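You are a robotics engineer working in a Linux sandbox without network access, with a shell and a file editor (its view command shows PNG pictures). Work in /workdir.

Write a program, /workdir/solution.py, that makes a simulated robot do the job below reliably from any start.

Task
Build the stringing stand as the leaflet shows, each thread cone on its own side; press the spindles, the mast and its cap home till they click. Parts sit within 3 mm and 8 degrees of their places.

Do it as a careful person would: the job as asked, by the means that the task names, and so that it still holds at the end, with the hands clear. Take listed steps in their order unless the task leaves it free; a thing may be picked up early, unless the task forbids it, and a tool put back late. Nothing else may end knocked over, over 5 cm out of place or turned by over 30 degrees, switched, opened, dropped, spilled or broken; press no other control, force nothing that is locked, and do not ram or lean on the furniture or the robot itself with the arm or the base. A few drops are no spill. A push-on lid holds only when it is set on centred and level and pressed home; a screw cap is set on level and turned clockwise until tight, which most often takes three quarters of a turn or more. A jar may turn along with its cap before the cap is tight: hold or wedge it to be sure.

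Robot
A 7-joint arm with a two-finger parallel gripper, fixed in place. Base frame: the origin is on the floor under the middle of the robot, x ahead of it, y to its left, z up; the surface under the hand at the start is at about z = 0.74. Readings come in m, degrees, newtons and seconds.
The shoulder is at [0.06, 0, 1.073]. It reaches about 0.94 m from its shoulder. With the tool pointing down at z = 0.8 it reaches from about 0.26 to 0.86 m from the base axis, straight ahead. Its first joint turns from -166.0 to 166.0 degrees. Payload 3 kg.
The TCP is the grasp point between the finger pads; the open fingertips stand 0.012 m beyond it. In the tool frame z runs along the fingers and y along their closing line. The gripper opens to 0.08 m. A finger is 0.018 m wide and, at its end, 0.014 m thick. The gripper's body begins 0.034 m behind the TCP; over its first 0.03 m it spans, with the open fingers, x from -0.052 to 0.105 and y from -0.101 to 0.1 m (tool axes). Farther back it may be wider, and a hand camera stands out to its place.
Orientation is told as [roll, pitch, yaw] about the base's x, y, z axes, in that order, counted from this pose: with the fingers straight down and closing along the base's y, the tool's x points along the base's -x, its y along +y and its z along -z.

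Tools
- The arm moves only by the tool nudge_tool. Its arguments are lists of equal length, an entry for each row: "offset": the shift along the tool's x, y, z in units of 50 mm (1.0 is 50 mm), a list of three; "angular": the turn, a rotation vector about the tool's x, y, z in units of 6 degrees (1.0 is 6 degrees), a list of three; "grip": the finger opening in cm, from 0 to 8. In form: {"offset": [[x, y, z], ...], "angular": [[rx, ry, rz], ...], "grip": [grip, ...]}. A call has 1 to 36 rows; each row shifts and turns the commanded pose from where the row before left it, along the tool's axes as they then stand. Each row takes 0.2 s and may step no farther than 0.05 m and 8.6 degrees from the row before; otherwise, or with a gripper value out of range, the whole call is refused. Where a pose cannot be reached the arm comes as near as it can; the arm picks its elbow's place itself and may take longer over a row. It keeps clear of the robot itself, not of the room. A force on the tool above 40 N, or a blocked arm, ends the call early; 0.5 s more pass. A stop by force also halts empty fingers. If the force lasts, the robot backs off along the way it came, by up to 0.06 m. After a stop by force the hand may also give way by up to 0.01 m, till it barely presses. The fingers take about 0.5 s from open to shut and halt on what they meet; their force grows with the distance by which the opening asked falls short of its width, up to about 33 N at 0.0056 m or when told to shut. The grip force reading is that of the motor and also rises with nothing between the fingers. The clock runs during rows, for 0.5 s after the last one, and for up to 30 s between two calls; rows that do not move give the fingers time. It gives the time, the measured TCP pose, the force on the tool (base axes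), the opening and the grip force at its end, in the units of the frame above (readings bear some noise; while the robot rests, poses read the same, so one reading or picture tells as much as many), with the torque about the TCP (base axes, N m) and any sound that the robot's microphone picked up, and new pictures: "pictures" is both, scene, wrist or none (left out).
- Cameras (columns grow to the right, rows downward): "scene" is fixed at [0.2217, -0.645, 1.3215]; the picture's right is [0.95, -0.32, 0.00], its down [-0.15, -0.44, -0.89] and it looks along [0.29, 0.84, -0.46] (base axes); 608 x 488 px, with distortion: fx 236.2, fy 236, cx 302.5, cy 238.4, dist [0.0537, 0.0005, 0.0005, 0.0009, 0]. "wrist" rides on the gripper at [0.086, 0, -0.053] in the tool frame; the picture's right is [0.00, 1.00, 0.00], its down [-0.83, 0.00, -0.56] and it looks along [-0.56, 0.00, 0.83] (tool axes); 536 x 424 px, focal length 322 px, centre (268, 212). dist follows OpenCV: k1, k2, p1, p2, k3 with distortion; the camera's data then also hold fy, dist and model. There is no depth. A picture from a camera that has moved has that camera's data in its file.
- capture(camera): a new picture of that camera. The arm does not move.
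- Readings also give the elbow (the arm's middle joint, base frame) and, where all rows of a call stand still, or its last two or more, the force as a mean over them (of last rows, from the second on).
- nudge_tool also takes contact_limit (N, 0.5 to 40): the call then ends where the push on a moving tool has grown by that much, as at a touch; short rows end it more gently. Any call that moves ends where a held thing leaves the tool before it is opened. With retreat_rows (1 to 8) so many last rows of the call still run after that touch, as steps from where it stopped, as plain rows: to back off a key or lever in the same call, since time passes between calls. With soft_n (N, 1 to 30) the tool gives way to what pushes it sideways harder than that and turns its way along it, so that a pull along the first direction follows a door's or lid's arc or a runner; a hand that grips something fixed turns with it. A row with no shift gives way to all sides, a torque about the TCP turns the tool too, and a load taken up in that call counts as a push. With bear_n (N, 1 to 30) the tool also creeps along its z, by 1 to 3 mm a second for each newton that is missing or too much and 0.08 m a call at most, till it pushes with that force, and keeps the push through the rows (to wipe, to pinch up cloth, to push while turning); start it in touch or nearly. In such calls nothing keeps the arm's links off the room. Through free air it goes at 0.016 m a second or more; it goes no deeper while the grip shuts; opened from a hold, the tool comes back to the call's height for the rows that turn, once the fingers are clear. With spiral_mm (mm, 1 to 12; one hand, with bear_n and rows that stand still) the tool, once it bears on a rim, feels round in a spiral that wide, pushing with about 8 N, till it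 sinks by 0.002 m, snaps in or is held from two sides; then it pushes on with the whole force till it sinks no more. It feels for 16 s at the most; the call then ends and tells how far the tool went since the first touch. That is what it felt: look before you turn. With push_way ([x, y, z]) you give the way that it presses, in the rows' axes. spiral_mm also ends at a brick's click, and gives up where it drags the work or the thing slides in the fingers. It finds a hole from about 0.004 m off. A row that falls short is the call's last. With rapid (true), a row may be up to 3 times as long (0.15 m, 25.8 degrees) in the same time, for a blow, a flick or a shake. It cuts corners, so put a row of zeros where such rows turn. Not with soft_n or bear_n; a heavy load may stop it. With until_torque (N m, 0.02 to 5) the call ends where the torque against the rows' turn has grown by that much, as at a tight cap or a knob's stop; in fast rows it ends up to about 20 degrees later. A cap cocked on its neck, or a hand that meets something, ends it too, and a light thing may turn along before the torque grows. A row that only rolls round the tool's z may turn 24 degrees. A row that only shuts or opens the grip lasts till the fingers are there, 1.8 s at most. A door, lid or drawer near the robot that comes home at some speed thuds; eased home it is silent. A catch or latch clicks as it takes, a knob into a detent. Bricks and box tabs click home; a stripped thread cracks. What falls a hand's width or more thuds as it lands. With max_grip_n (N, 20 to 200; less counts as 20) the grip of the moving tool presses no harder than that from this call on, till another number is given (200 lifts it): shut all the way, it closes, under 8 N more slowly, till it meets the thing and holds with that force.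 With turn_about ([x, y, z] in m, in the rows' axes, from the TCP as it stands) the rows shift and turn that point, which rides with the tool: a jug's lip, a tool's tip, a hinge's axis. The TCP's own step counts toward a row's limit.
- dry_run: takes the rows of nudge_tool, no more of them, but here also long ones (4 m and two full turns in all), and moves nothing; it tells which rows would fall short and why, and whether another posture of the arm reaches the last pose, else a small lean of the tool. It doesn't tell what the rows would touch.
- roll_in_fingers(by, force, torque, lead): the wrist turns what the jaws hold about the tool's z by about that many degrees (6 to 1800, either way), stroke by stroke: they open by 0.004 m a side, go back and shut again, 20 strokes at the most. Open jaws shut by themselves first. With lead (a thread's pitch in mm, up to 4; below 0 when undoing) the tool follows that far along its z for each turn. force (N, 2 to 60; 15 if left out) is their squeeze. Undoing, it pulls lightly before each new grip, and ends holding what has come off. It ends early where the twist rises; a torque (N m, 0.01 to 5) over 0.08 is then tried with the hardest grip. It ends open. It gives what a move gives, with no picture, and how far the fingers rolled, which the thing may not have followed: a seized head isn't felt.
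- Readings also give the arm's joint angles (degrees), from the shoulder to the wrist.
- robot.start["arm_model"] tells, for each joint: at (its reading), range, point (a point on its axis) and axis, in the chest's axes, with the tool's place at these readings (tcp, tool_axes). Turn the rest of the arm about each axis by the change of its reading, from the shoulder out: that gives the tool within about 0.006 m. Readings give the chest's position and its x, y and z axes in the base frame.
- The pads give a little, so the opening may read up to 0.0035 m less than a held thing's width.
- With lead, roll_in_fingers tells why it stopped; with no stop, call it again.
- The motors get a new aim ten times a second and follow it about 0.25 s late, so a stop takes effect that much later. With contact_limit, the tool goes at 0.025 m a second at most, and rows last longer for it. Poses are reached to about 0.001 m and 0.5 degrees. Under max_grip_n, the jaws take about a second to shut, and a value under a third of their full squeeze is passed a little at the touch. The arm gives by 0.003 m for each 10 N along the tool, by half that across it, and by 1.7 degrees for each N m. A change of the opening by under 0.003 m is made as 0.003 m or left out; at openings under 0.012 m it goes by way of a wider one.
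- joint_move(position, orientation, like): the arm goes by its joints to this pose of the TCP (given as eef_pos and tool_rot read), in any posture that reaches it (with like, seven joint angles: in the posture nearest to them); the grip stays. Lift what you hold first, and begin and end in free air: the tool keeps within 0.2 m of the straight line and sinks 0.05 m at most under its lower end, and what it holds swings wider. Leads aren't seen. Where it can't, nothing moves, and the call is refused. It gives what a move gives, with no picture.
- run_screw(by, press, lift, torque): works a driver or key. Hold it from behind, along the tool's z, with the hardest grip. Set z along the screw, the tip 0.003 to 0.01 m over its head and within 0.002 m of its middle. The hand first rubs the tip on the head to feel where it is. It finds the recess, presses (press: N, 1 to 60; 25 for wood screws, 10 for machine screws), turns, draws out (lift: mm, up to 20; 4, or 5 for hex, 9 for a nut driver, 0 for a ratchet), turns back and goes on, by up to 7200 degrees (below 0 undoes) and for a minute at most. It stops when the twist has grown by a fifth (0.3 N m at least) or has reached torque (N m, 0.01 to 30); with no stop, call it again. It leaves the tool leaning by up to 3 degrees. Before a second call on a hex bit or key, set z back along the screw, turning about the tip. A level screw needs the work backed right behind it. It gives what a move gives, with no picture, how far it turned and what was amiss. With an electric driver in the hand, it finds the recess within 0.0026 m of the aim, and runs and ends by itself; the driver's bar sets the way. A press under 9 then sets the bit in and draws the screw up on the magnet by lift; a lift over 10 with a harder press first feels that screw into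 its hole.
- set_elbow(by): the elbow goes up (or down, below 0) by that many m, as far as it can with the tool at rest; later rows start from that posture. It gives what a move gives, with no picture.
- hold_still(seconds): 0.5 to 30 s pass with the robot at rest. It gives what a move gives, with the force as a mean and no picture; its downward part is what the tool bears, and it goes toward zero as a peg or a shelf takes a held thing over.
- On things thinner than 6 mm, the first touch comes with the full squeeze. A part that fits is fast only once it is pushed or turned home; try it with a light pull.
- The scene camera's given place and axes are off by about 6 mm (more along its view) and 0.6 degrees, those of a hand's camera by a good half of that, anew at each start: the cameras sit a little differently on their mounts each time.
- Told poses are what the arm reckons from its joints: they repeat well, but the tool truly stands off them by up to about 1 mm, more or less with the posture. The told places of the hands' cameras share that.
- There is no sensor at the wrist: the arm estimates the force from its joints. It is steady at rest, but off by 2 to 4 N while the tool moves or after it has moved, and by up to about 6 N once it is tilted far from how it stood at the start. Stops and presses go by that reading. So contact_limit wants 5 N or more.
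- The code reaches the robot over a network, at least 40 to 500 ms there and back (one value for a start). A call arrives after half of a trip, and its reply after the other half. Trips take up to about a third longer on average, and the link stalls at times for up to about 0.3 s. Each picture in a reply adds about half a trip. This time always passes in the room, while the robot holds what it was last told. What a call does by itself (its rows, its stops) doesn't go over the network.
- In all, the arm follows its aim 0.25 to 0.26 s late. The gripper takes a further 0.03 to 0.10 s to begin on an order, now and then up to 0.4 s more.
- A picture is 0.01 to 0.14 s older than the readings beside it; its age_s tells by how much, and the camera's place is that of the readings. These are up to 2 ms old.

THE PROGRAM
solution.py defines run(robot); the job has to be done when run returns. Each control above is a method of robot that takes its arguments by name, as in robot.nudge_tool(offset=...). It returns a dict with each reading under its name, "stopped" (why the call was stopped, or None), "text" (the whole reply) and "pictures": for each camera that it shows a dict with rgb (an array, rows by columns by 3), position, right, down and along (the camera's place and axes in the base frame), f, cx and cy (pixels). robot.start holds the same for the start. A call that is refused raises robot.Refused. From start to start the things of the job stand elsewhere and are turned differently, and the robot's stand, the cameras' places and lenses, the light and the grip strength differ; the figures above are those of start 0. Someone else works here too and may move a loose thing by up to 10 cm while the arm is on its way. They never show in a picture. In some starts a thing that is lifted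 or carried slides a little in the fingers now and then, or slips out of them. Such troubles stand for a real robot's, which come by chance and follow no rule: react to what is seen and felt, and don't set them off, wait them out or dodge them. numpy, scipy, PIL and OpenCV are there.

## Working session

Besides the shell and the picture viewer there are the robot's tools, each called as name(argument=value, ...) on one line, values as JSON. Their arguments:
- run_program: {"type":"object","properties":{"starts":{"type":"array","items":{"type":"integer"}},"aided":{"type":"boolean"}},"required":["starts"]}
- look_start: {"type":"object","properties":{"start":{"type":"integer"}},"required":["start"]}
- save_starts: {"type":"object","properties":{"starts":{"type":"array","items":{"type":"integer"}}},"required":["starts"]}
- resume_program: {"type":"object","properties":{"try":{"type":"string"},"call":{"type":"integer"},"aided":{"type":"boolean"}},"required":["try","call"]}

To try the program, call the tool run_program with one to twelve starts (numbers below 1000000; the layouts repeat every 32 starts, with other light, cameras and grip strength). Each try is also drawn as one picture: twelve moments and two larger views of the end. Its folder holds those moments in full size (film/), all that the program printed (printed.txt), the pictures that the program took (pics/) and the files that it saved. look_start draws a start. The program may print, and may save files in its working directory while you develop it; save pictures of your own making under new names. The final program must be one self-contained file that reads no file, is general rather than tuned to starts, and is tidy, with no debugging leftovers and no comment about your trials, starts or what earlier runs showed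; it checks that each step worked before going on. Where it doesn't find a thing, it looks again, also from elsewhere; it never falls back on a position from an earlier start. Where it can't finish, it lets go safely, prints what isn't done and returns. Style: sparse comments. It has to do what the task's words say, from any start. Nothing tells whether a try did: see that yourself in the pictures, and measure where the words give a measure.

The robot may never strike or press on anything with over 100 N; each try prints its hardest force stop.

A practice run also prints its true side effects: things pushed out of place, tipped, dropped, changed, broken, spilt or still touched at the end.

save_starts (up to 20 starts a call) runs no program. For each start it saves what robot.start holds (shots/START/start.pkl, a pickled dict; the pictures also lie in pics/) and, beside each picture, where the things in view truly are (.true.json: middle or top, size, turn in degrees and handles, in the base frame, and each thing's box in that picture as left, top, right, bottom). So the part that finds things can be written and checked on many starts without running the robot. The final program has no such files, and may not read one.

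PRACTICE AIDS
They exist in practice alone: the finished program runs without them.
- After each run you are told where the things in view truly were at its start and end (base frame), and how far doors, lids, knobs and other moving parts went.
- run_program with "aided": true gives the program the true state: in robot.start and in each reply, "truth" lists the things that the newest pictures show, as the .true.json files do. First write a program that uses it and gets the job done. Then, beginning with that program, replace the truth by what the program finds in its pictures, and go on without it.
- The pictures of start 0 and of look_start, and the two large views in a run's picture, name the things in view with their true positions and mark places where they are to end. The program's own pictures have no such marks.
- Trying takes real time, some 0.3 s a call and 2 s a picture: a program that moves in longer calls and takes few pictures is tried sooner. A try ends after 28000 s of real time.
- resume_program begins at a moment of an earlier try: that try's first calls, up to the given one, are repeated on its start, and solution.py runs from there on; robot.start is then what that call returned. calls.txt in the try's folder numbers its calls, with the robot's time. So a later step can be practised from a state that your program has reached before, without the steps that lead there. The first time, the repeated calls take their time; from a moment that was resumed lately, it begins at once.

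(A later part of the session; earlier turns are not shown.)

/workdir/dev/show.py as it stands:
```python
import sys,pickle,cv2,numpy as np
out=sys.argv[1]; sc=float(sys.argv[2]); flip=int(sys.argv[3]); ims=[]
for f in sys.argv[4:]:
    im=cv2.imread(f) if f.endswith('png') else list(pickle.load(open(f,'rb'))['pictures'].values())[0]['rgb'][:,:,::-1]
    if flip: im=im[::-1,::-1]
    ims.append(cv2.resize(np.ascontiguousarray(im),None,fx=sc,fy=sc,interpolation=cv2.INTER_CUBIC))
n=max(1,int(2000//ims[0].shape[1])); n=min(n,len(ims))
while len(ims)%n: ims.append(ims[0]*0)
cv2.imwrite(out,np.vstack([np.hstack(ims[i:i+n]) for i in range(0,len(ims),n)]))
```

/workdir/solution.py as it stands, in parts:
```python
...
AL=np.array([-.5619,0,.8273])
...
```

View /workdir/tmp/a.png

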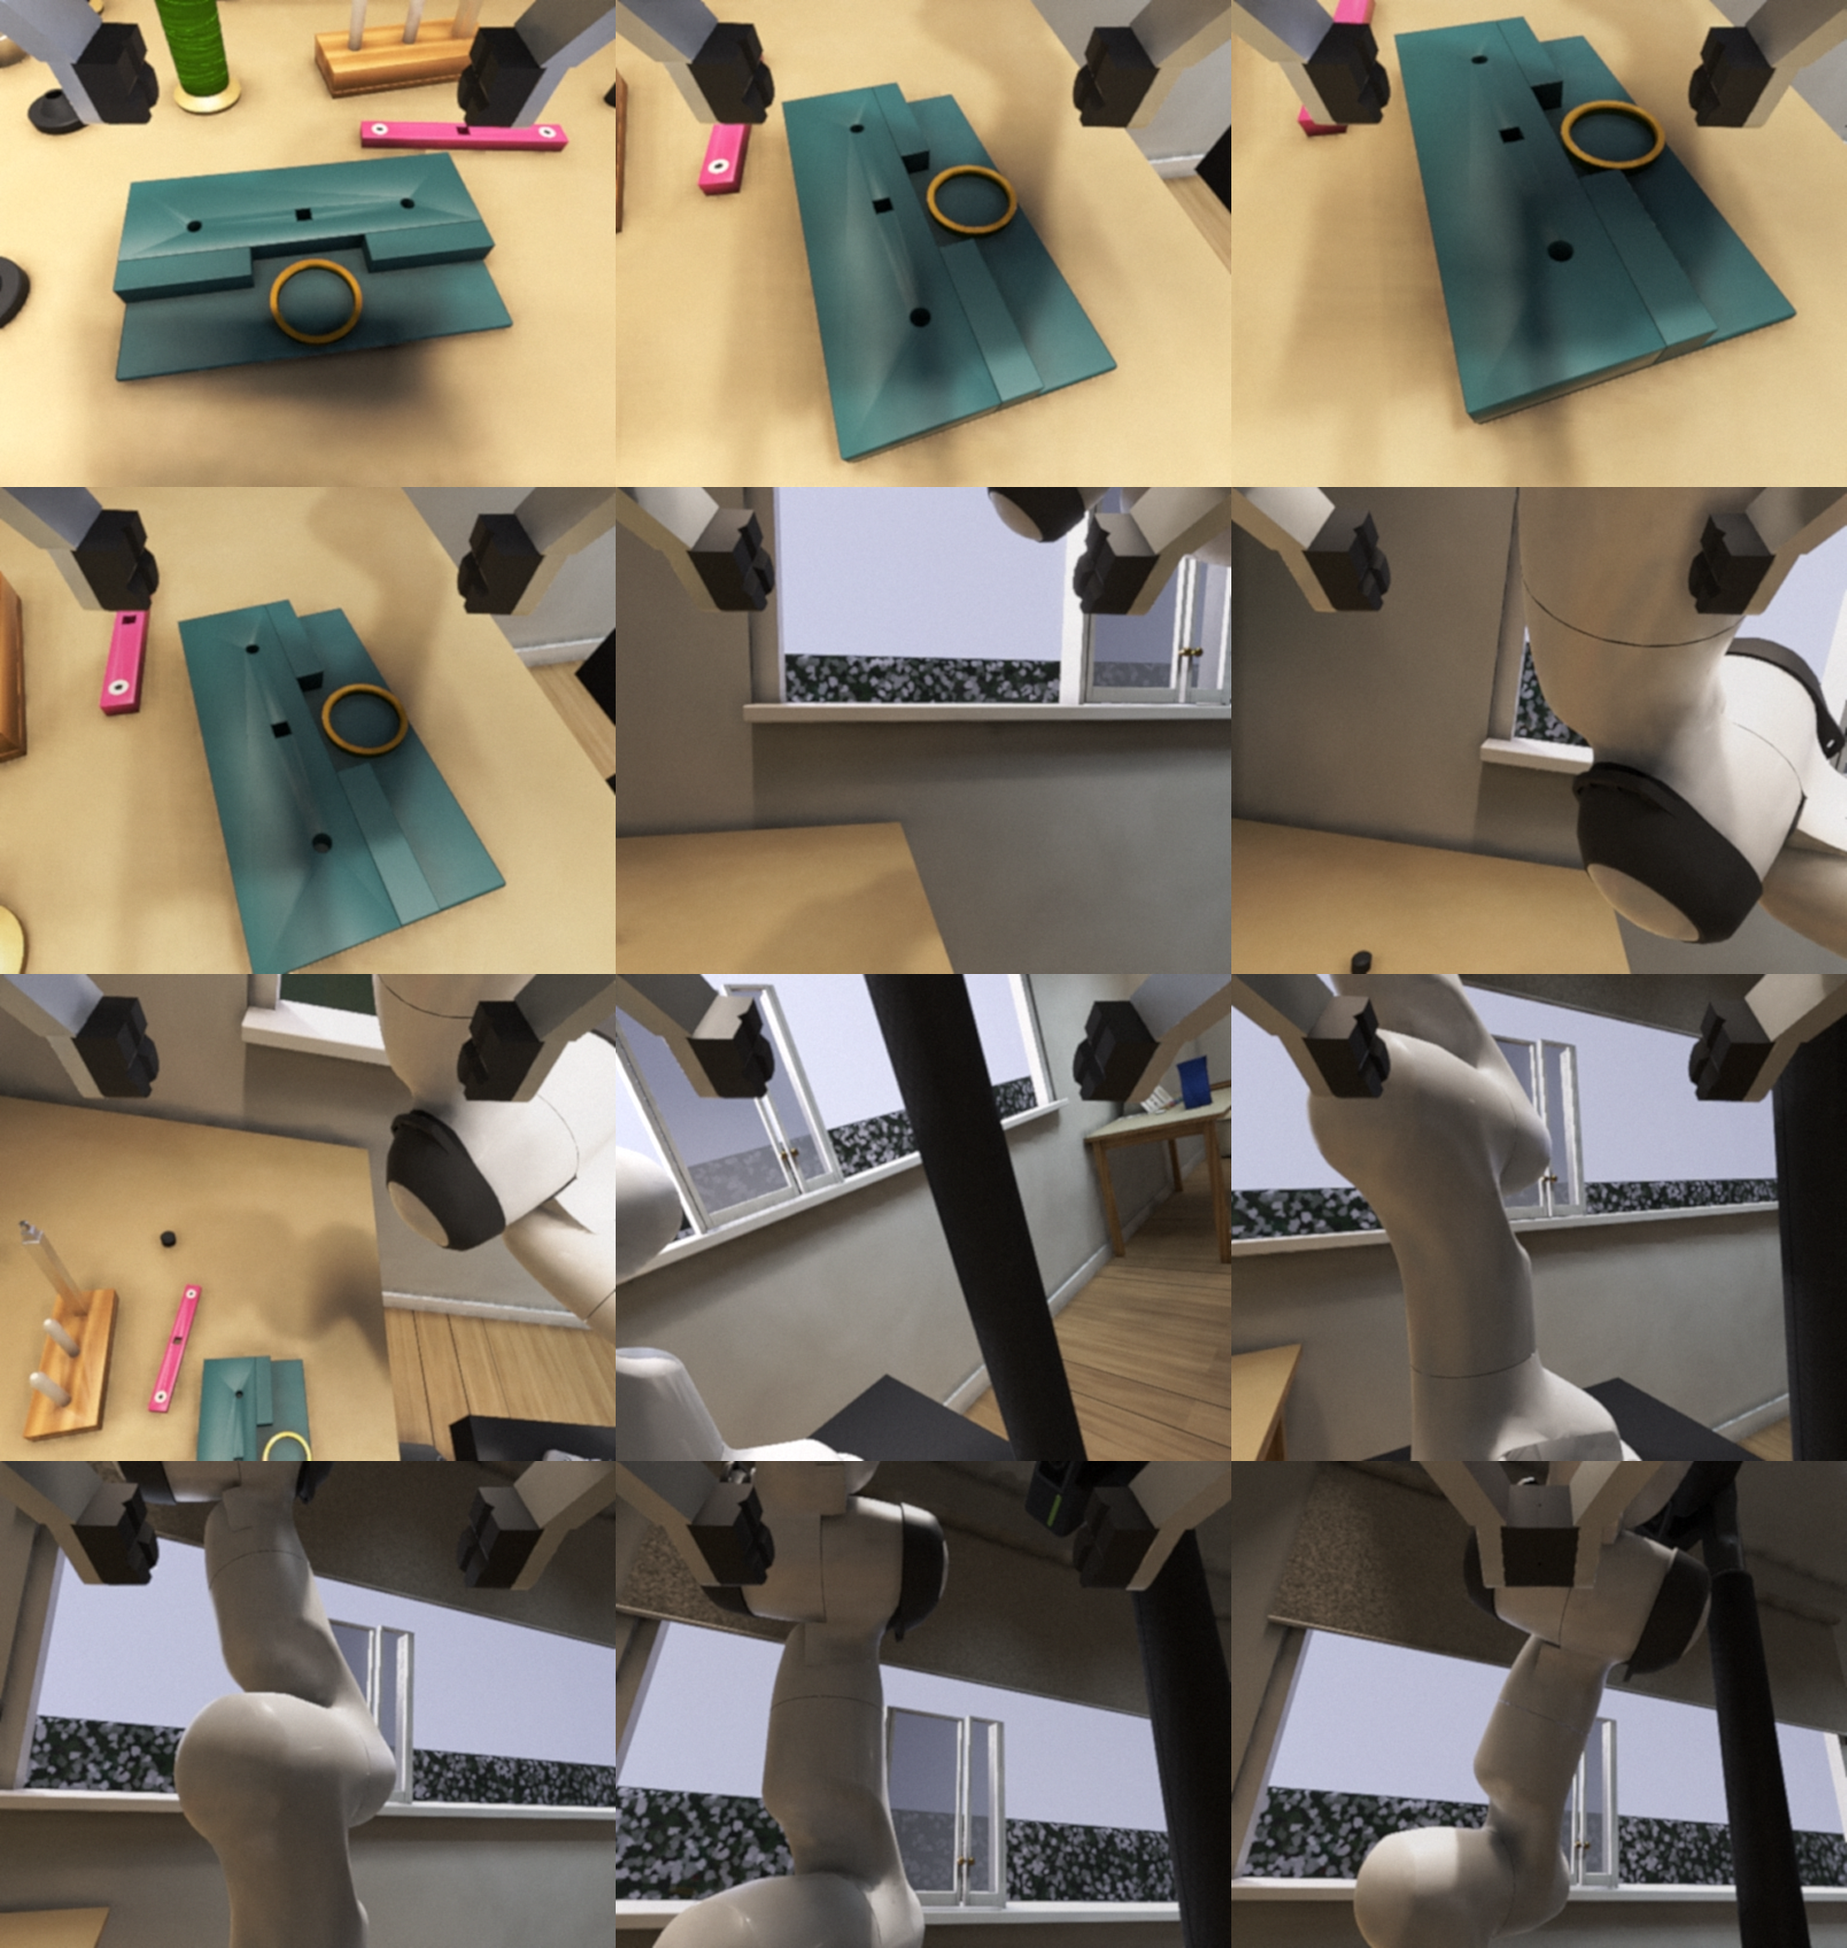

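```bash
cd /workdir; cat > dev/explore_base.py <<'E'
import numpy as np, cv2, pickle
from scipy.spatial.transform import Rotation as Rot
R0=np.diag([-1.,1,-1])
def rot(rpy): return Rot.from_euler('xyz',rpy,degrees=True).as_matrix()@R0
CAM=np.array([.086,0,-.053]); AL=np.array([-.5619,0,.8273])
def brief(o):
    t=[l for l in o['text'].split('\n') if not any(l.startswith(k) for k in('elbow','chest','joint','time_s','eef_pos','tool_rot','ft_force','wrist_t','gripper_w','finger_f','truth'))]
    return f"t{o['time_s']} p{o['eef_pos']} r{o['tool_rot']} F{o['ft_force']} T{o['wrist_torque']} w{o['gripper_width']} ff{o['finger_force']} st={o['stopped']} {t}"
class Arm:
    def __init__(s,robot):
        s.r=robot; s.last=robot.start; s.grip=8. if robot.start['finger_force']<3 else 0.
    @property
    def p(s): return np.array(s.last['eef_pos'])
    @property
    def R(s): return rot(s.last['tool_rot'])
    @property
    def rpy(s):
        r=np.array(s.last['tool_rot']); j=s.last['joint angles']; g=np.degrees(np.arctan2(s.p[1],s.p[0]-.06))-j[6]
        r[2]+=360*round((g-r[2])/360); return r
    def go(s,p,pitch=None,yaw=None,grip=None,step=.045,**k):
        a=s.rpy; b=np.array([0,a[1] if pitch is None else pitch,a[2] if yaw is None else yaw])
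        if grip is not None: s.grip=grip
        d=np.array(p)-s.p
        n=max(1,int(np.ceil(max(np.linalg.norm(d)/step,np.linalg.norm(b-a)/8))))
        Rs=[rot(a+(b-a)*i/n) for i in range(n+1)]
        off=[(Rs[i].T@d/n/.05).tolist() for i in range(n)]
        an=[(Rot.from_matrix(Rs[i].T@Rs[i+1]).as_rotvec(degrees=True)/6).tolist() for i in range(n)]
        for i in range(0,n,36):
            s.last=s.r.nudge_tool(offset=off[i:i+36],angular=an[i:i+36],grip=[s.grip]*len(off[i:i+36]),**k)
        return s.last
    def rel(s,d,n=1,grip=None,**k):
        if grip is not None: s.grip=grip
        s.last=s.r.nudge_tool(offset=[(s.R.T@np.array(d)/n/.05).tolist()]*n,angular=[[0,0,0]]*n,grip=[s.grip]*n,**k)
        return s.last
    def shot(s,name,cam='wrist'):
        o=s.r.capture(camera=cam)
        pickle.dump({**s.last,**o},open(name+'.pkl','wb'))
        return o
    def say(s,tag=''): print(tag,brief(s.last))
    def view(a,name,t,pitch,yaw,d,hi=1.03):
        R=rot([0,pitch,yaw]); c=np.array(t)-R@AL*d; q=c-R@CAM
        a.go([a.p[0],a.p[1],max(hi,a.p[2])]); a.go([q[0],q[1],max(hi,q[2])],pitch,yaw); a.go(q,pitch,yaw); a.shot(name); print(name,q.round(4),brief(a.last))
E
cat dev/explore_base.py > solution.py; cat >> solution.py <<'E'
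def run(robot):
    a=Arm(robot); view=a.view
    view('b0',[.438,-.057,.76],34,0,.22)
    view('b1',[.438,-.057,.76],0,0,.24,.9)
    view('b2',[.438,-.057,.76],0,90,.24,.9)
    view('b3',[.438,-.057,.76],0,180,.24,.9)
    view('b4',[.438,-.057,.76],0,-90,.24,.9)
    view('b5',[.438,-.057,.76],-20,0,.22,.9)
    view('s0',[.407,.147,.75],-15,0,.16,.9)
    view('s1',[.407,.147,.75],30,0,.14,.9)
    view('c0',[.622,.039,.80],-20,0,.22)
    view('u0',[.686,.263,.75],-15,30,.17)
    view('u1',[.686,.263,.75],5,30,.15,.9)
    view('k0',[.619,-.351,.75],-15,-20,.16)
    view('k1',[.619,-.351,.75],25,-20,.14,.85)
    view('a0',[.56,-.187,.75],-10,0,.18)
    view('a1',[.56,-.187,.75],5,0,.16,.85)
    view('p0',[.665,-.125,.80],-20,10,.22)
    view('m0',[.685,-.207,.93],-30,10,.15)
    a.go(a.p+[-.1,0,.05],grip=0); a.go(a.p); a.shot('f0')
    for k in range(3):
        a.go([.5,0,1.0],0,0); a.say()
    for d in (.0005,.0005,.0005,.0005,-.0005,-.0005,-.0005,-.0005,-.0005):
        a.rel([d,d,0]); a.say()
    print(robot.dry_run(offset=[[-10,0,0]],angular=[[0,0,0]],grip=[0]))
E
```

```text
(no output)
```

run_program(starts=[22], aided=true)

```text
start 22: the program ran to its end; ended at 87 s after 84 calls; force stops 0; side effects: none; picture: runs/006_start22/film.png
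truly, at the start (base frame, m): stringing stand base middle [0.438, -0.057, 0.753], turned -82.0 degrees; cone seat middle [0.59, 0.162, 0.751], turned 124.0 degrees; lime thread cone middle [0.622, 0.039, 0.798], turned 66.0 degrees; cone seat middle [0.407, 0.147, 0.751], turned 141.0 degrees; violet thread cone middle [0.785, 0.221, 0.798], turned 111.0 degrees; thread guide arm middle [0.56, -0.187, 0.746], turned -91.0 degrees; small bead cup middle [0.686, 0.263, 0.753], turned -77.0 degrees; cone spindle middle [0.659, -0.1, 0.803], turned -76.0 degrees; cone spindle middle [0.672, -0.153, 0.803], turned -76.0 degrees; square mast middle [0.685, -0.207, 0.85], turned -76.0 degrees; mast cap middle [0.619, -0.351, 0.75], turned -142.0 degrees; spindle block middle [0.672, -0.153, 0.754], turned -76.0 degrees; stringing stand leaflet middle [0.929, -0.089, 0.873], turned -84.0 degrees
truly, at the end (base frame, m): stringing stand base middle [0.438, -0.057, 0.753], turned -82.0 degrees; cone seat middle [0.59, 0.162, 0.751], turned 124.0 degrees; lime thread cone middle [0.622, 0.039, 0.798], turned 66.0 degrees; cone seat middle [0.407, 0.147, 0.751], turned 141.0 degrees; violet thread cone middle [0.785, 0.221, 0.798], turned 111.0 degrees; thread guide arm middle [0.56, -0.187, 0.746], turned -91.0 degrees; small bead cup middle [0.686, 0.263, 0.753], turned -77.0 degrees; cone spindle middle [0.659, -0.1, 0.803], turned -76.0 degrees; cone spindle middle [0.672, -0.153, 0.803], turned -76.0 degrees; square mast middle [0.685, -0.207, 0.85], turned -76.0 degrees; mast cap middle [0.619, -0.351, 0.75], turned -142.0 degrees; spindle block middle [0.672, -0.153, 0.754], turned -76.0 degrees
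 w0.0 ff18.9 st=None []
 t84.8 p[0.4937, -0.1432, 0.9762] r[0.3, -22.4, 9.8] F[-0.5, -0.9, -1.1] T[0.22, -0.17, -0.06] w0.0 ff19.4 st=None []
 t85.6 p[0.4932, -0.1442, 0.9764] r[0.3, -22.4, 9.8] F[-0.3, -0.2, -1.0] T[0.12, -0.12, -0.09] w0.0 ff19.4 st=None []
 t86.4 p[0.4927, -0.1451, 0.9768] r[0.3, -22.4, 9.8] F[-0.1, 0.0, -0.5] T[0.07, -0.11, -0.05] w0.0 ff19.6 st=None []
{'stopped': None, 'text': 'would fall short: row 1 (row 1: joint 5, 6 at its end (1 is at the shoulder); short by 0.49 m and 1.0 degrees; no clear posture reaches the last pose from here)', 'would fall short': 'row 1 (row 1: joint 5, 6 at its end (1 is at the shoulder); short by 0.49 m and 1.0 degrees; no clear posture reaches the last pose from here)', 'truth': [{'name': 'stringing stand base', 'centre': [0.438, -0.057, 0.753], 'size': [0.23, 0.13, 0.026], 'yaw': -82.0, 'tilt': 0, 'foot_top_z': [0.74, 0.766]}, {'name': 'cone seat', 'centre': [0.59, 0.162, 0.751], 'size': [0.056, 0.056, 0.022], 'yaw': 124.0, 'tilt': 0, 'foot_top_z': [0.74, 0.762]}, {'name': 'lime thread cone', 'centre': [0.622, 0.039, 0.798], 'size': [0.062, 0.062, 0.117], 'yaw': 66.0, 'tilt': 0, 'foot_top_z': [0.74, 0.857]}, {'name': 'cone seat', 'centre': [0.407, 0.147, 0.751], 'size': [0.056, 0.056, 0.022], 'yaw': 141.0, 'tilt': 0, 'foot_top_z': [0.74, 0.762]}, {'name': 'violet thread cone', 'centre': [0.785, 0.221, 0.798], 'size': [0.062, 0.062, 0.117], 'yaw': 111.0, 'tilt': 0, 'foot_top_z': [0.74, 0.857]}, {'name': 'thread guide arm', 'centre': [0.56, -0.187, 0.746], 'size': [0.17, 0.022, 0.012], 'yaw': -91.0, 'tilt': 0, 'foot_top_z': [0.74, 0.752]}, {'name': 'small bead cup', 'centre': [0.686, 0.263, 0.753], 'size': [0.052, 0.051, 0.027], 'yaw': -77.0, 'tilt': 0, 'foot_top_z': [0.74, 0.767]}, {'name': 'cone spindle', 'centre': [0.659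, -0.1, 0.803], 'size': [0.013, 0.013, 0.101], 'yaw': -76.0, 'tilt': 0, 'foot_top_z': [0.753, 0.854]}, {'name': 'cone spindle', 'centre': [0.672, -0.153, 0.803], 'size': [0.013, 0.013, 0.101], 'yaw': -76.0, 'tilt': 0, 'foot_top_z': [0.753, 0.854]}, {'name': 'square mast', 'centre': [0.685, -0.207, 0.85], 'size': [0.015, 0.015, 0.199], 'yaw': -76.0, 'tilt': 0, 'foot_top_z': [0.751, 0.95]}, {'name': 'mast cap', 'centre': [0.619, -0.351, 0.75], 'size': [0.024, 0.024, 0.019], 'yaw': -142.0, 'tilt': 0, 'foot_top_z': [0.74, 0.759]}, {'name': 'spindle block', 'centre': [0.672, -0.153, 0.754], 'size': [0.17, 0.07, 0.028], 'yaw': -76.0, 'tilt': 0, 'foot_top_z': [0.74, 0.768]}], 'pictures': {}}
```

```bash
cd /workdir; cut -c1-170 runs/006_start22/printed.txt | head -29; python3 dev/show.py tmp/a.png 1.24 1 runs/006_start22/{s0,s1,c0,u0,u1,k0,a1,p0,m0}.pkl
```

```text
b0 [ 0.479 -0.057  0.888] t3.8 p[0.4794, -0.0565, 0.8884] r[-0.2, 34.2, -0.2] F[0.8, 0.4, 1.2] T[-0.22, -0.02, 0.18] w0.0801 ff0.0 st=None []
b1 [ 0.3891 -0.057   0.9056] t7.2 p[0.3893, -0.0579, 0.9052] r[0.0, 0.2, 0.0] F[0.9, 0.6, -1.1] T[-0.07, 0.07, 0.02] w0.0801 ff0.0 st=None []
b2 [ 0.438  -0.1059  0.9056] t11.9 p[0.438, -0.1054, 0.9057] r[0.0, 0.1, 89.8] F[-2.2, 1.1, -0.8] T[-0.16, -0.21, 0.01] w0.0801 ff0.1 st=None []
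b3 [ 0.4869 -0.057   0.9056] t16.7 p[0.4874, -0.0575, 0.9055] r[0.0, 0.1, 179.8] F[-0.4, -1.0, -0.5] T[0.1, 0.04, -0.05] w0.0801 ff0.0 st=None []
b4 [ 0.438  -0.0081  0.9056] t25.8 p[0.4376, -0.0077, 0.9059] r[0.0, -0.1, -90.0] F[0.3, -0.6, -1.3] T[0.16, 0.05, -0.02] w0.0801 ff0.0 st=None []
b5 [ 0.3585 -0.057   0.8684] t33.1 p[0.3585, -0.0569, 0.8686] r[-0.5, -19.9, 0.1] F[-0.8, 0.8, -0.1] T[0.03, -0.06, -0.09] w0.0801 ff0.0 st=None []
s0 [0.3827 0.147  0.8257] t39.9 p[0.3821, 0.1468, 0.8257] r[0.0, -15.2, -0.1] F[-0.7, -0.5, -0.5] T[0.17, -0.02, 0.05] w0.0801 ff0.0 st=None []
s1 [0.4448 0.147  0.8007] t44.5 p[0.3962, 0.1469, 0.895] r[0.1, -5.5, -0.1] F[-1.5, 0.6, -0.2] T[-0.04, -0.11, 0.01] w0.0801 ff0.1 st=None ['out of reach, approached as f
c0 [0.5425 0.039  0.9084] t48.4 p[0.5425, 0.0405, 0.9084] r[0.1, -20.1, 0.2] F[-1.8, -1.1, -2.1] T[0.26, -0.18, -0.02] w0.0801 ff0.0 st=None []
u0 [0.6584 0.2471 0.8322] t52.9 p[0.6006, 0.1467, 0.9042] r[0.1, -18.7, 15.6] F[-0.8, 0.0, -0.4] T[0.09, -0.07, -0.02] w0.0801 ff0.1 st=None ['out of reach, approached as
u1 [0.6928 0.267  0.8207] t55.4 p[0.6025, 0.1512, 0.8997] r[0.1, -18.7, 16.1] F[-1.6, 0.0, -0.8] T[0.01, -0.11, -0.08] w0.0801 ff0.1 st=None ['out of reach, approached as
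k0 [ 0.5962 -0.3427  0.8257] t59.7 p[0.5941, -0.226, 0.8508] r[-0.3, -17.0, -11.3] F[-1.6, 2.1, -0.9] T[-0.2, -0.15, 0.0] w0.0801 ff0.0 st=None ['out of reach, approached
k1 [ 0.6502 -0.3624  0.8038] t62.3 p[0.5938, -0.2284, 0.849] r[-0.1, -16.5, -11.8] F[-2.4, 2.1, 0.2] T[-0.17, -0.16, 0.0] w0.0801 ff0.1 st=None ['out of reach, approached
a0 [ 0.5284 -0.187   0.8418] t65.8 p[0.5274, -0.1865, 0.8414] r[0.3, -10.1, -0.3] F[-0.8, -1.4, 0.0] T[0.27, -0.01, 0.1] w0.0801 ff0.0 st=None []
a1 [ 0.563  -0.187   0.8294] t69.1 p[0.5265, -0.1861, 0.8476] r[-0.6, -10.5, -0.1] F[-1.1, -2.3, -0.1] T[0.32, -0.05, 0.03] w0.0801 ff0.1 st=None ['out of reach, approach
p0 [ 0.5867 -0.1388  0.9084] t71.9 p[0.5861, -0.1389, 0.9076] r[-0.2, -19.7, 10.2] F[-1.4, -0.6, -2.1] T[0.0, -0.3, 0.03] w0.0801 ff0.1 st=None []
m0 [ 0.6515 -0.2129  0.9924] t74.5 p[0.5944, -0.1495, 0.9258] r[-0.7, -22.0, 10.4] F[-2.2, 0.0, -1.8] T[0.08, -0.27, -0.03] w0.0801 ff0.0 st=None ['out of reach, approach
 t77.6 p[0.4935, -0.148, 0.9766] r[0.3, -22.4, 9.8] F[-0.6, -0.3, -1.7] T[0.17, -0.19, -0.07] w0.0 ff19.2 st=None ['out of reach, approached as far as the arm can: row 1 
 t78.4 p[0.4932, -0.1467, 0.9767] r[0.3, -22.4, 9.8] F[-0.7, -0.5, -1.4] T[0.17, -0.21, -0.08] w0.0 ff19.2 st=None ['out of reach, approached as far as the arm can: row 1
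 t79.2 p[0.4932, -0.1444, 0.9765] r[0.3, -22.4, 9.8] F[-0.8, -1.5, -0.9] T[0.25, -0.21, -0.01] w0.0 ff19.5 st=None ['out of reach, approached as far as the arm can: row 1
 t80.0 p[0.4932, -0.1444, 0.9764] r[0.3, -22.4, 9.8] F[-0.6, -1.5, -1.0] T[0.24, -0.18, -0.01] w0.0 ff19.5 st=None []
 t80.8 p[0.4939, -0.1433, 0.9765] r[0.3, -22.4, 9.8] F[-0.7, -1.6, -0.9] T[0.25, -0.17, -0.02] w0.0 ff19.4 st=None []
 t81.6 p[0.4944, -0.1426, 0.9765] r[0.3, -22.4, 9.8] F[-1.2, -2.1, -1.0] T[0.31, -0.22, -0.03] w0.0 ff19.2 st=None []
 t82.4 p[0.4944, -0.1428, 0.9766] r[0.3, -22.4, 9.8] F[-1.0, -2.0, -1.1] T[0.31, -0.23, -0.04] w0.0 ff19.8 st=None []
 t83.2 p[0.4944, -0.1427, 0.9766] r[0.3, -22.4, 9.8] F[-1.0, -1.9, -1.1] T[0.28, -0.24, -0.04] w0.0 ff19.3 st=None []
 t84.0 p[0.4937, -0.1433, 0.9762] r[0.3, -22.4, 9.8] F[-0.5, -1.0, -1.1] T[0.2, -0.15, -0.05] w0.0 ff18.9 st=None []
 t84.8 p[0.4937, -0.1432, 0.9762] r[0.3, -22.4, 9.8] F[-0.5, -0.9, -1.1] T[0.22, -0.17, -0.06] w0.0 ff19.4 st=None []
 t85.6 p[0.4932, -0.1442, 0.9764] r[0.3, -22.4, 9.8] F[-0.3, -0.2, -1.0] T[0.12, -0.12, -0.09] w0.0 ff19.4 st=None []
 t86.4 p[0.4927, -0.1451, 0.9768] r[0.3, -22.4, 9.8] F[-0.1, 0.0, -0.5] T[0.07, -0.11, -0.05] w0.0 ff19.6 st=None []
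```

View /workdir/tmp/a.png

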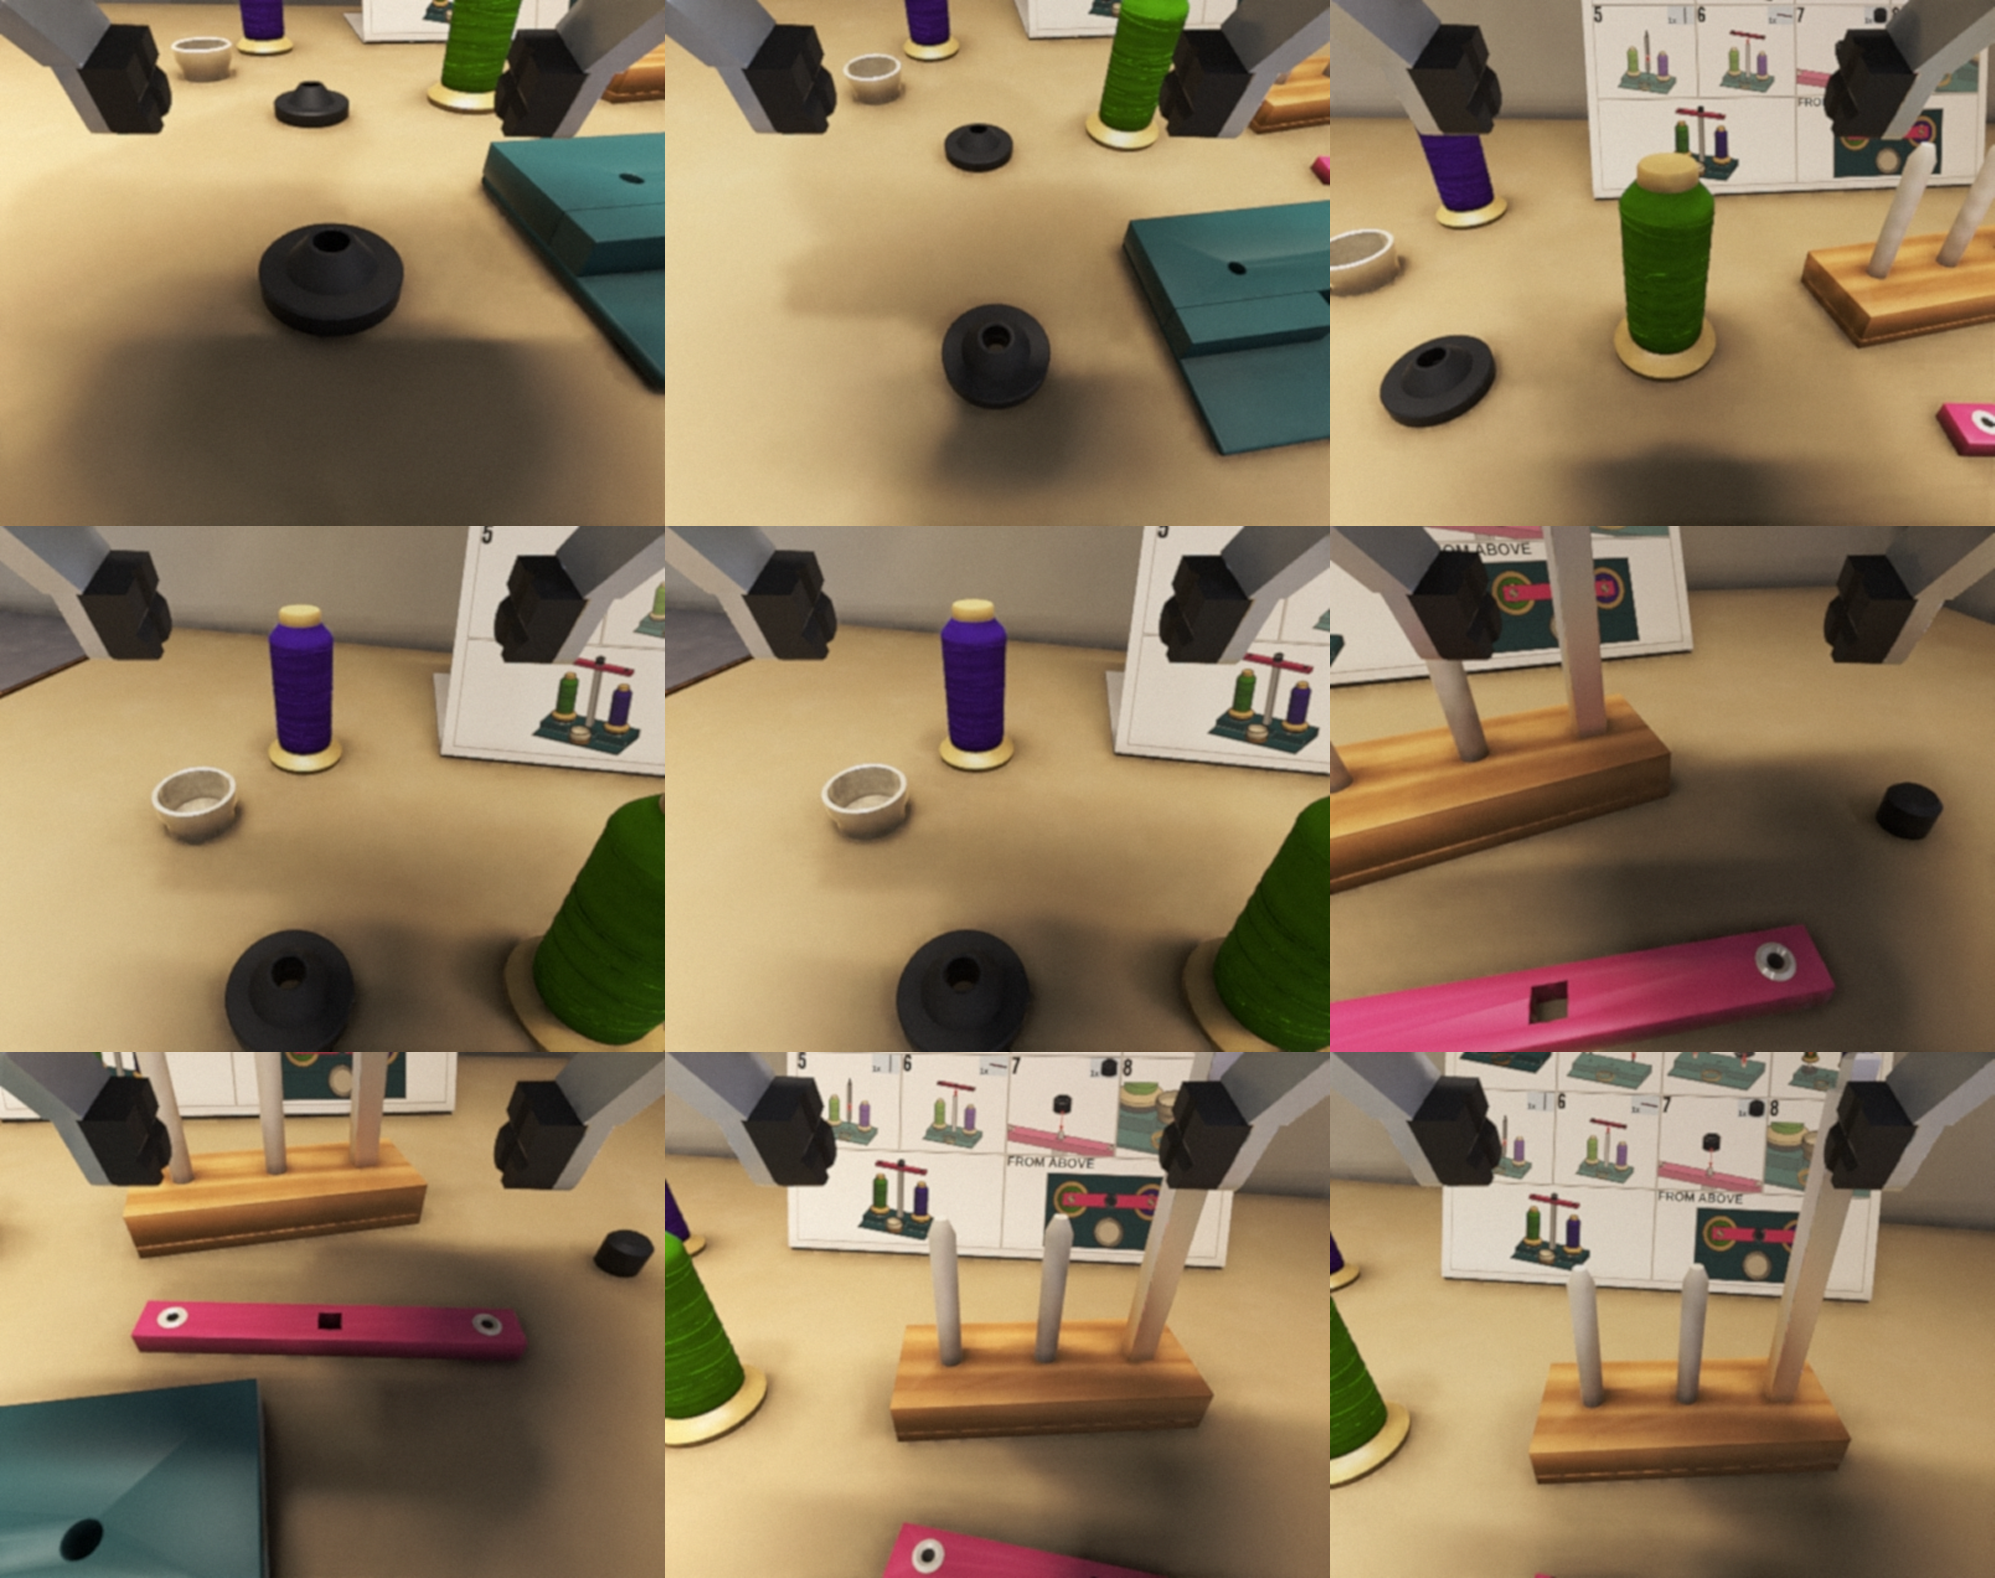

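```bash
cd /workdir; grep -o "out of reach.*" runs/006_start22/printed.txt | cut -c1-400 | head -8; python3 - <<'E'
import pickle
for n in 'b0 b1 b2 b3 b4 b5 s0 s1 c0 u0 u1 k0 k1 a0 a1 p0 m0 f0'.split():
    d=pickle.load(open(f'runs/006_start22/{n}.pkl','rb')); print(n,d['joint angles'],d['elbow'])
print(d.keys())
E
```

```text
out of reach, approached as far as the arm can: row 1 (row 1: joint 5, 6 at its end (1 is at the shoulder); short by 0.017 m and 6.0 degrees)']
out of reach, approached as far as the arm can: row 4 (row 4: joint 5, 6 at its end (1 is at the shoulder); short by 0.019 m and 2.0 degrees)']
out of reach, approached as far as the arm can: row 1 (row 1: joint 5, 6 at its end (1 is at the shoulder); short by 0.039 m and 7.0 degrees)']
out of reach, approached as far as the arm can: row 8 (row 8: joint 5, 6 at its end (1 is at the shoulder); short by 0.033 m and 3.0 degrees)']
out of reach, approached as far as the arm can: row 1 (row 1: joint 5, 6 at its end (1 is at the shoulder); short by 0.024 m and 7.0 degrees)']
out of reach, approached as far as the arm can: row 1 (row 1: joint 5, 6 at its end (1 is at the shoulder); short by 0.02 m and 8.0 degrees)']
out of reach, approached as far as the arm can: row 1 (row 1: joint 5, 6 at its end (1 is at the shoulder); short by 0.029 m and 2.0 degrees)']
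out of reach, approached as far as the arm can: row 1 (row 1: joint 5, 6 at its end (1 is at the shoulder); short by 0.036 m and 6.0 degrees)']
b0 [-1.0, 15.0, -5.3, 126.4, -2.5, 72.7, -5.0] [0.2209, -0.0099, 1.357]
b1 [-3.4, -18.6, -7.8, 167.3, -4.7, 31.4, -6.7] [0.0359, -0.0102, 1.3988]
b2 [9.1, -9.5, -26.1, 157.2, -8.1, 31.5, -99.5] [0.0859, -0.033, 1.3972]
b3 [21.0, -3.1, -29.1, 150.3, -2.8, 32.4, -185.4] [0.1259, -0.018, 1.3922]
b4 [-1.8, -11.0, 0.7, 159.9, 0.0, 31.1, 88.9] [0.081, 0.0001, 1.399]
b5 [-58.9, -30.2, 72.1, 173.1, 99.7, 23.2, -80.6] [0.0562, 0.1579, 1.359]
s0 [54.8, 15.3, -21.6, 142.0, 164.8, -11.5, -130.7] [0.1759, 0.111, 1.3571]
s1 [-1.9, 12.4, 31.4, 133.1, 163.2, -32.5, -137.4] [0.1979, 0.038, 1.367]
c0 [-14.5, 17.9, 26.7, 120.9, 153.3, -25.3, -148.0] [0.231, -0.0062, 1.351]
u0 [3.2, 30.3, 16.9, 100.3, 163.8, -32.6, -166.7] [0.2858, 0.037, 1.3059]
u1 [3.6, 31.1, 17.1, 99.7, 163.3, -32.5, -166.5] [0.289, 0.0391, 1.303]
k0 [-37.1, 40.1, 18.9, 93.1, 163.8, -32.4, -180.3] [0.2859, -0.1371, 1.264]
k1 [-37.2, 40.8, 18.9, 92.3, 163.7, -33.0, -180.1] [0.2879, -0.139, 1.261]
a0 [-41.0, 34.9, 23.3, 106.2, 163.3, -32.9, -189.1] [0.2651, -0.135, 1.2889]
a1 [-40.7, 33.5, 23.2, 107.2, 162.8, -32.5, -188.2] [0.261, -0.13, 1.295]
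p0 [-45.4, 31.6, 35.0, 103.3, 163.8, -32.9, -195.2] [0.2511, -0.1259, 1.3071]
m0 [-48.3, 31.0, 37.3, 102.1, 164.4, -33.0, -197.0] [0.2429, -0.13, 1.3099]
f0 [-88.9, 20.3, 73.1, 122.0, 164.8, -32.8, -198.6] [0.1419, -0.1309, 1.3608]
dict_keys(['stopped', 'text', 'time_s', 'eef_pos', 'tool_rot', 'ft_force', 'wrist_torque', 'gripper_width', 'finger_force', 'joint angles', 'elbow', "joints allow a turn about the tool's z of", 'chest position', 'chest axes', 'truth', 'pictures', 'taken'])
```

```bash
cd /workdir; python3 - <<'E'
import pickle,cv2,numpy as np
ims=[]
for f in ['runs/005_start22/c0.pkl','runs/005_start22/k0.pkl','shots/1/start.pkl','shots/3/start.pkl']:
    im=pickle.load(open(f,'rb'))['pictures']['wrist']['rgb'][:,:,::-1]
    row=[]
    for x in (70,360):
        c=im[300:424,x:x+110].astype(float)/255
        row.append(cv2.resize((c**.5*255).astype(np.uint8),None,fx=4,fy=4,interpolation=cv2.INTER_CUBIC))
    ims.append(np.hstack(row))
cv2.imwrite('tmp/a.png',np.vstack([np.hstack(ims[:2]),np.hstack(ims[2:])]))
E
```

```text
(no output)
```

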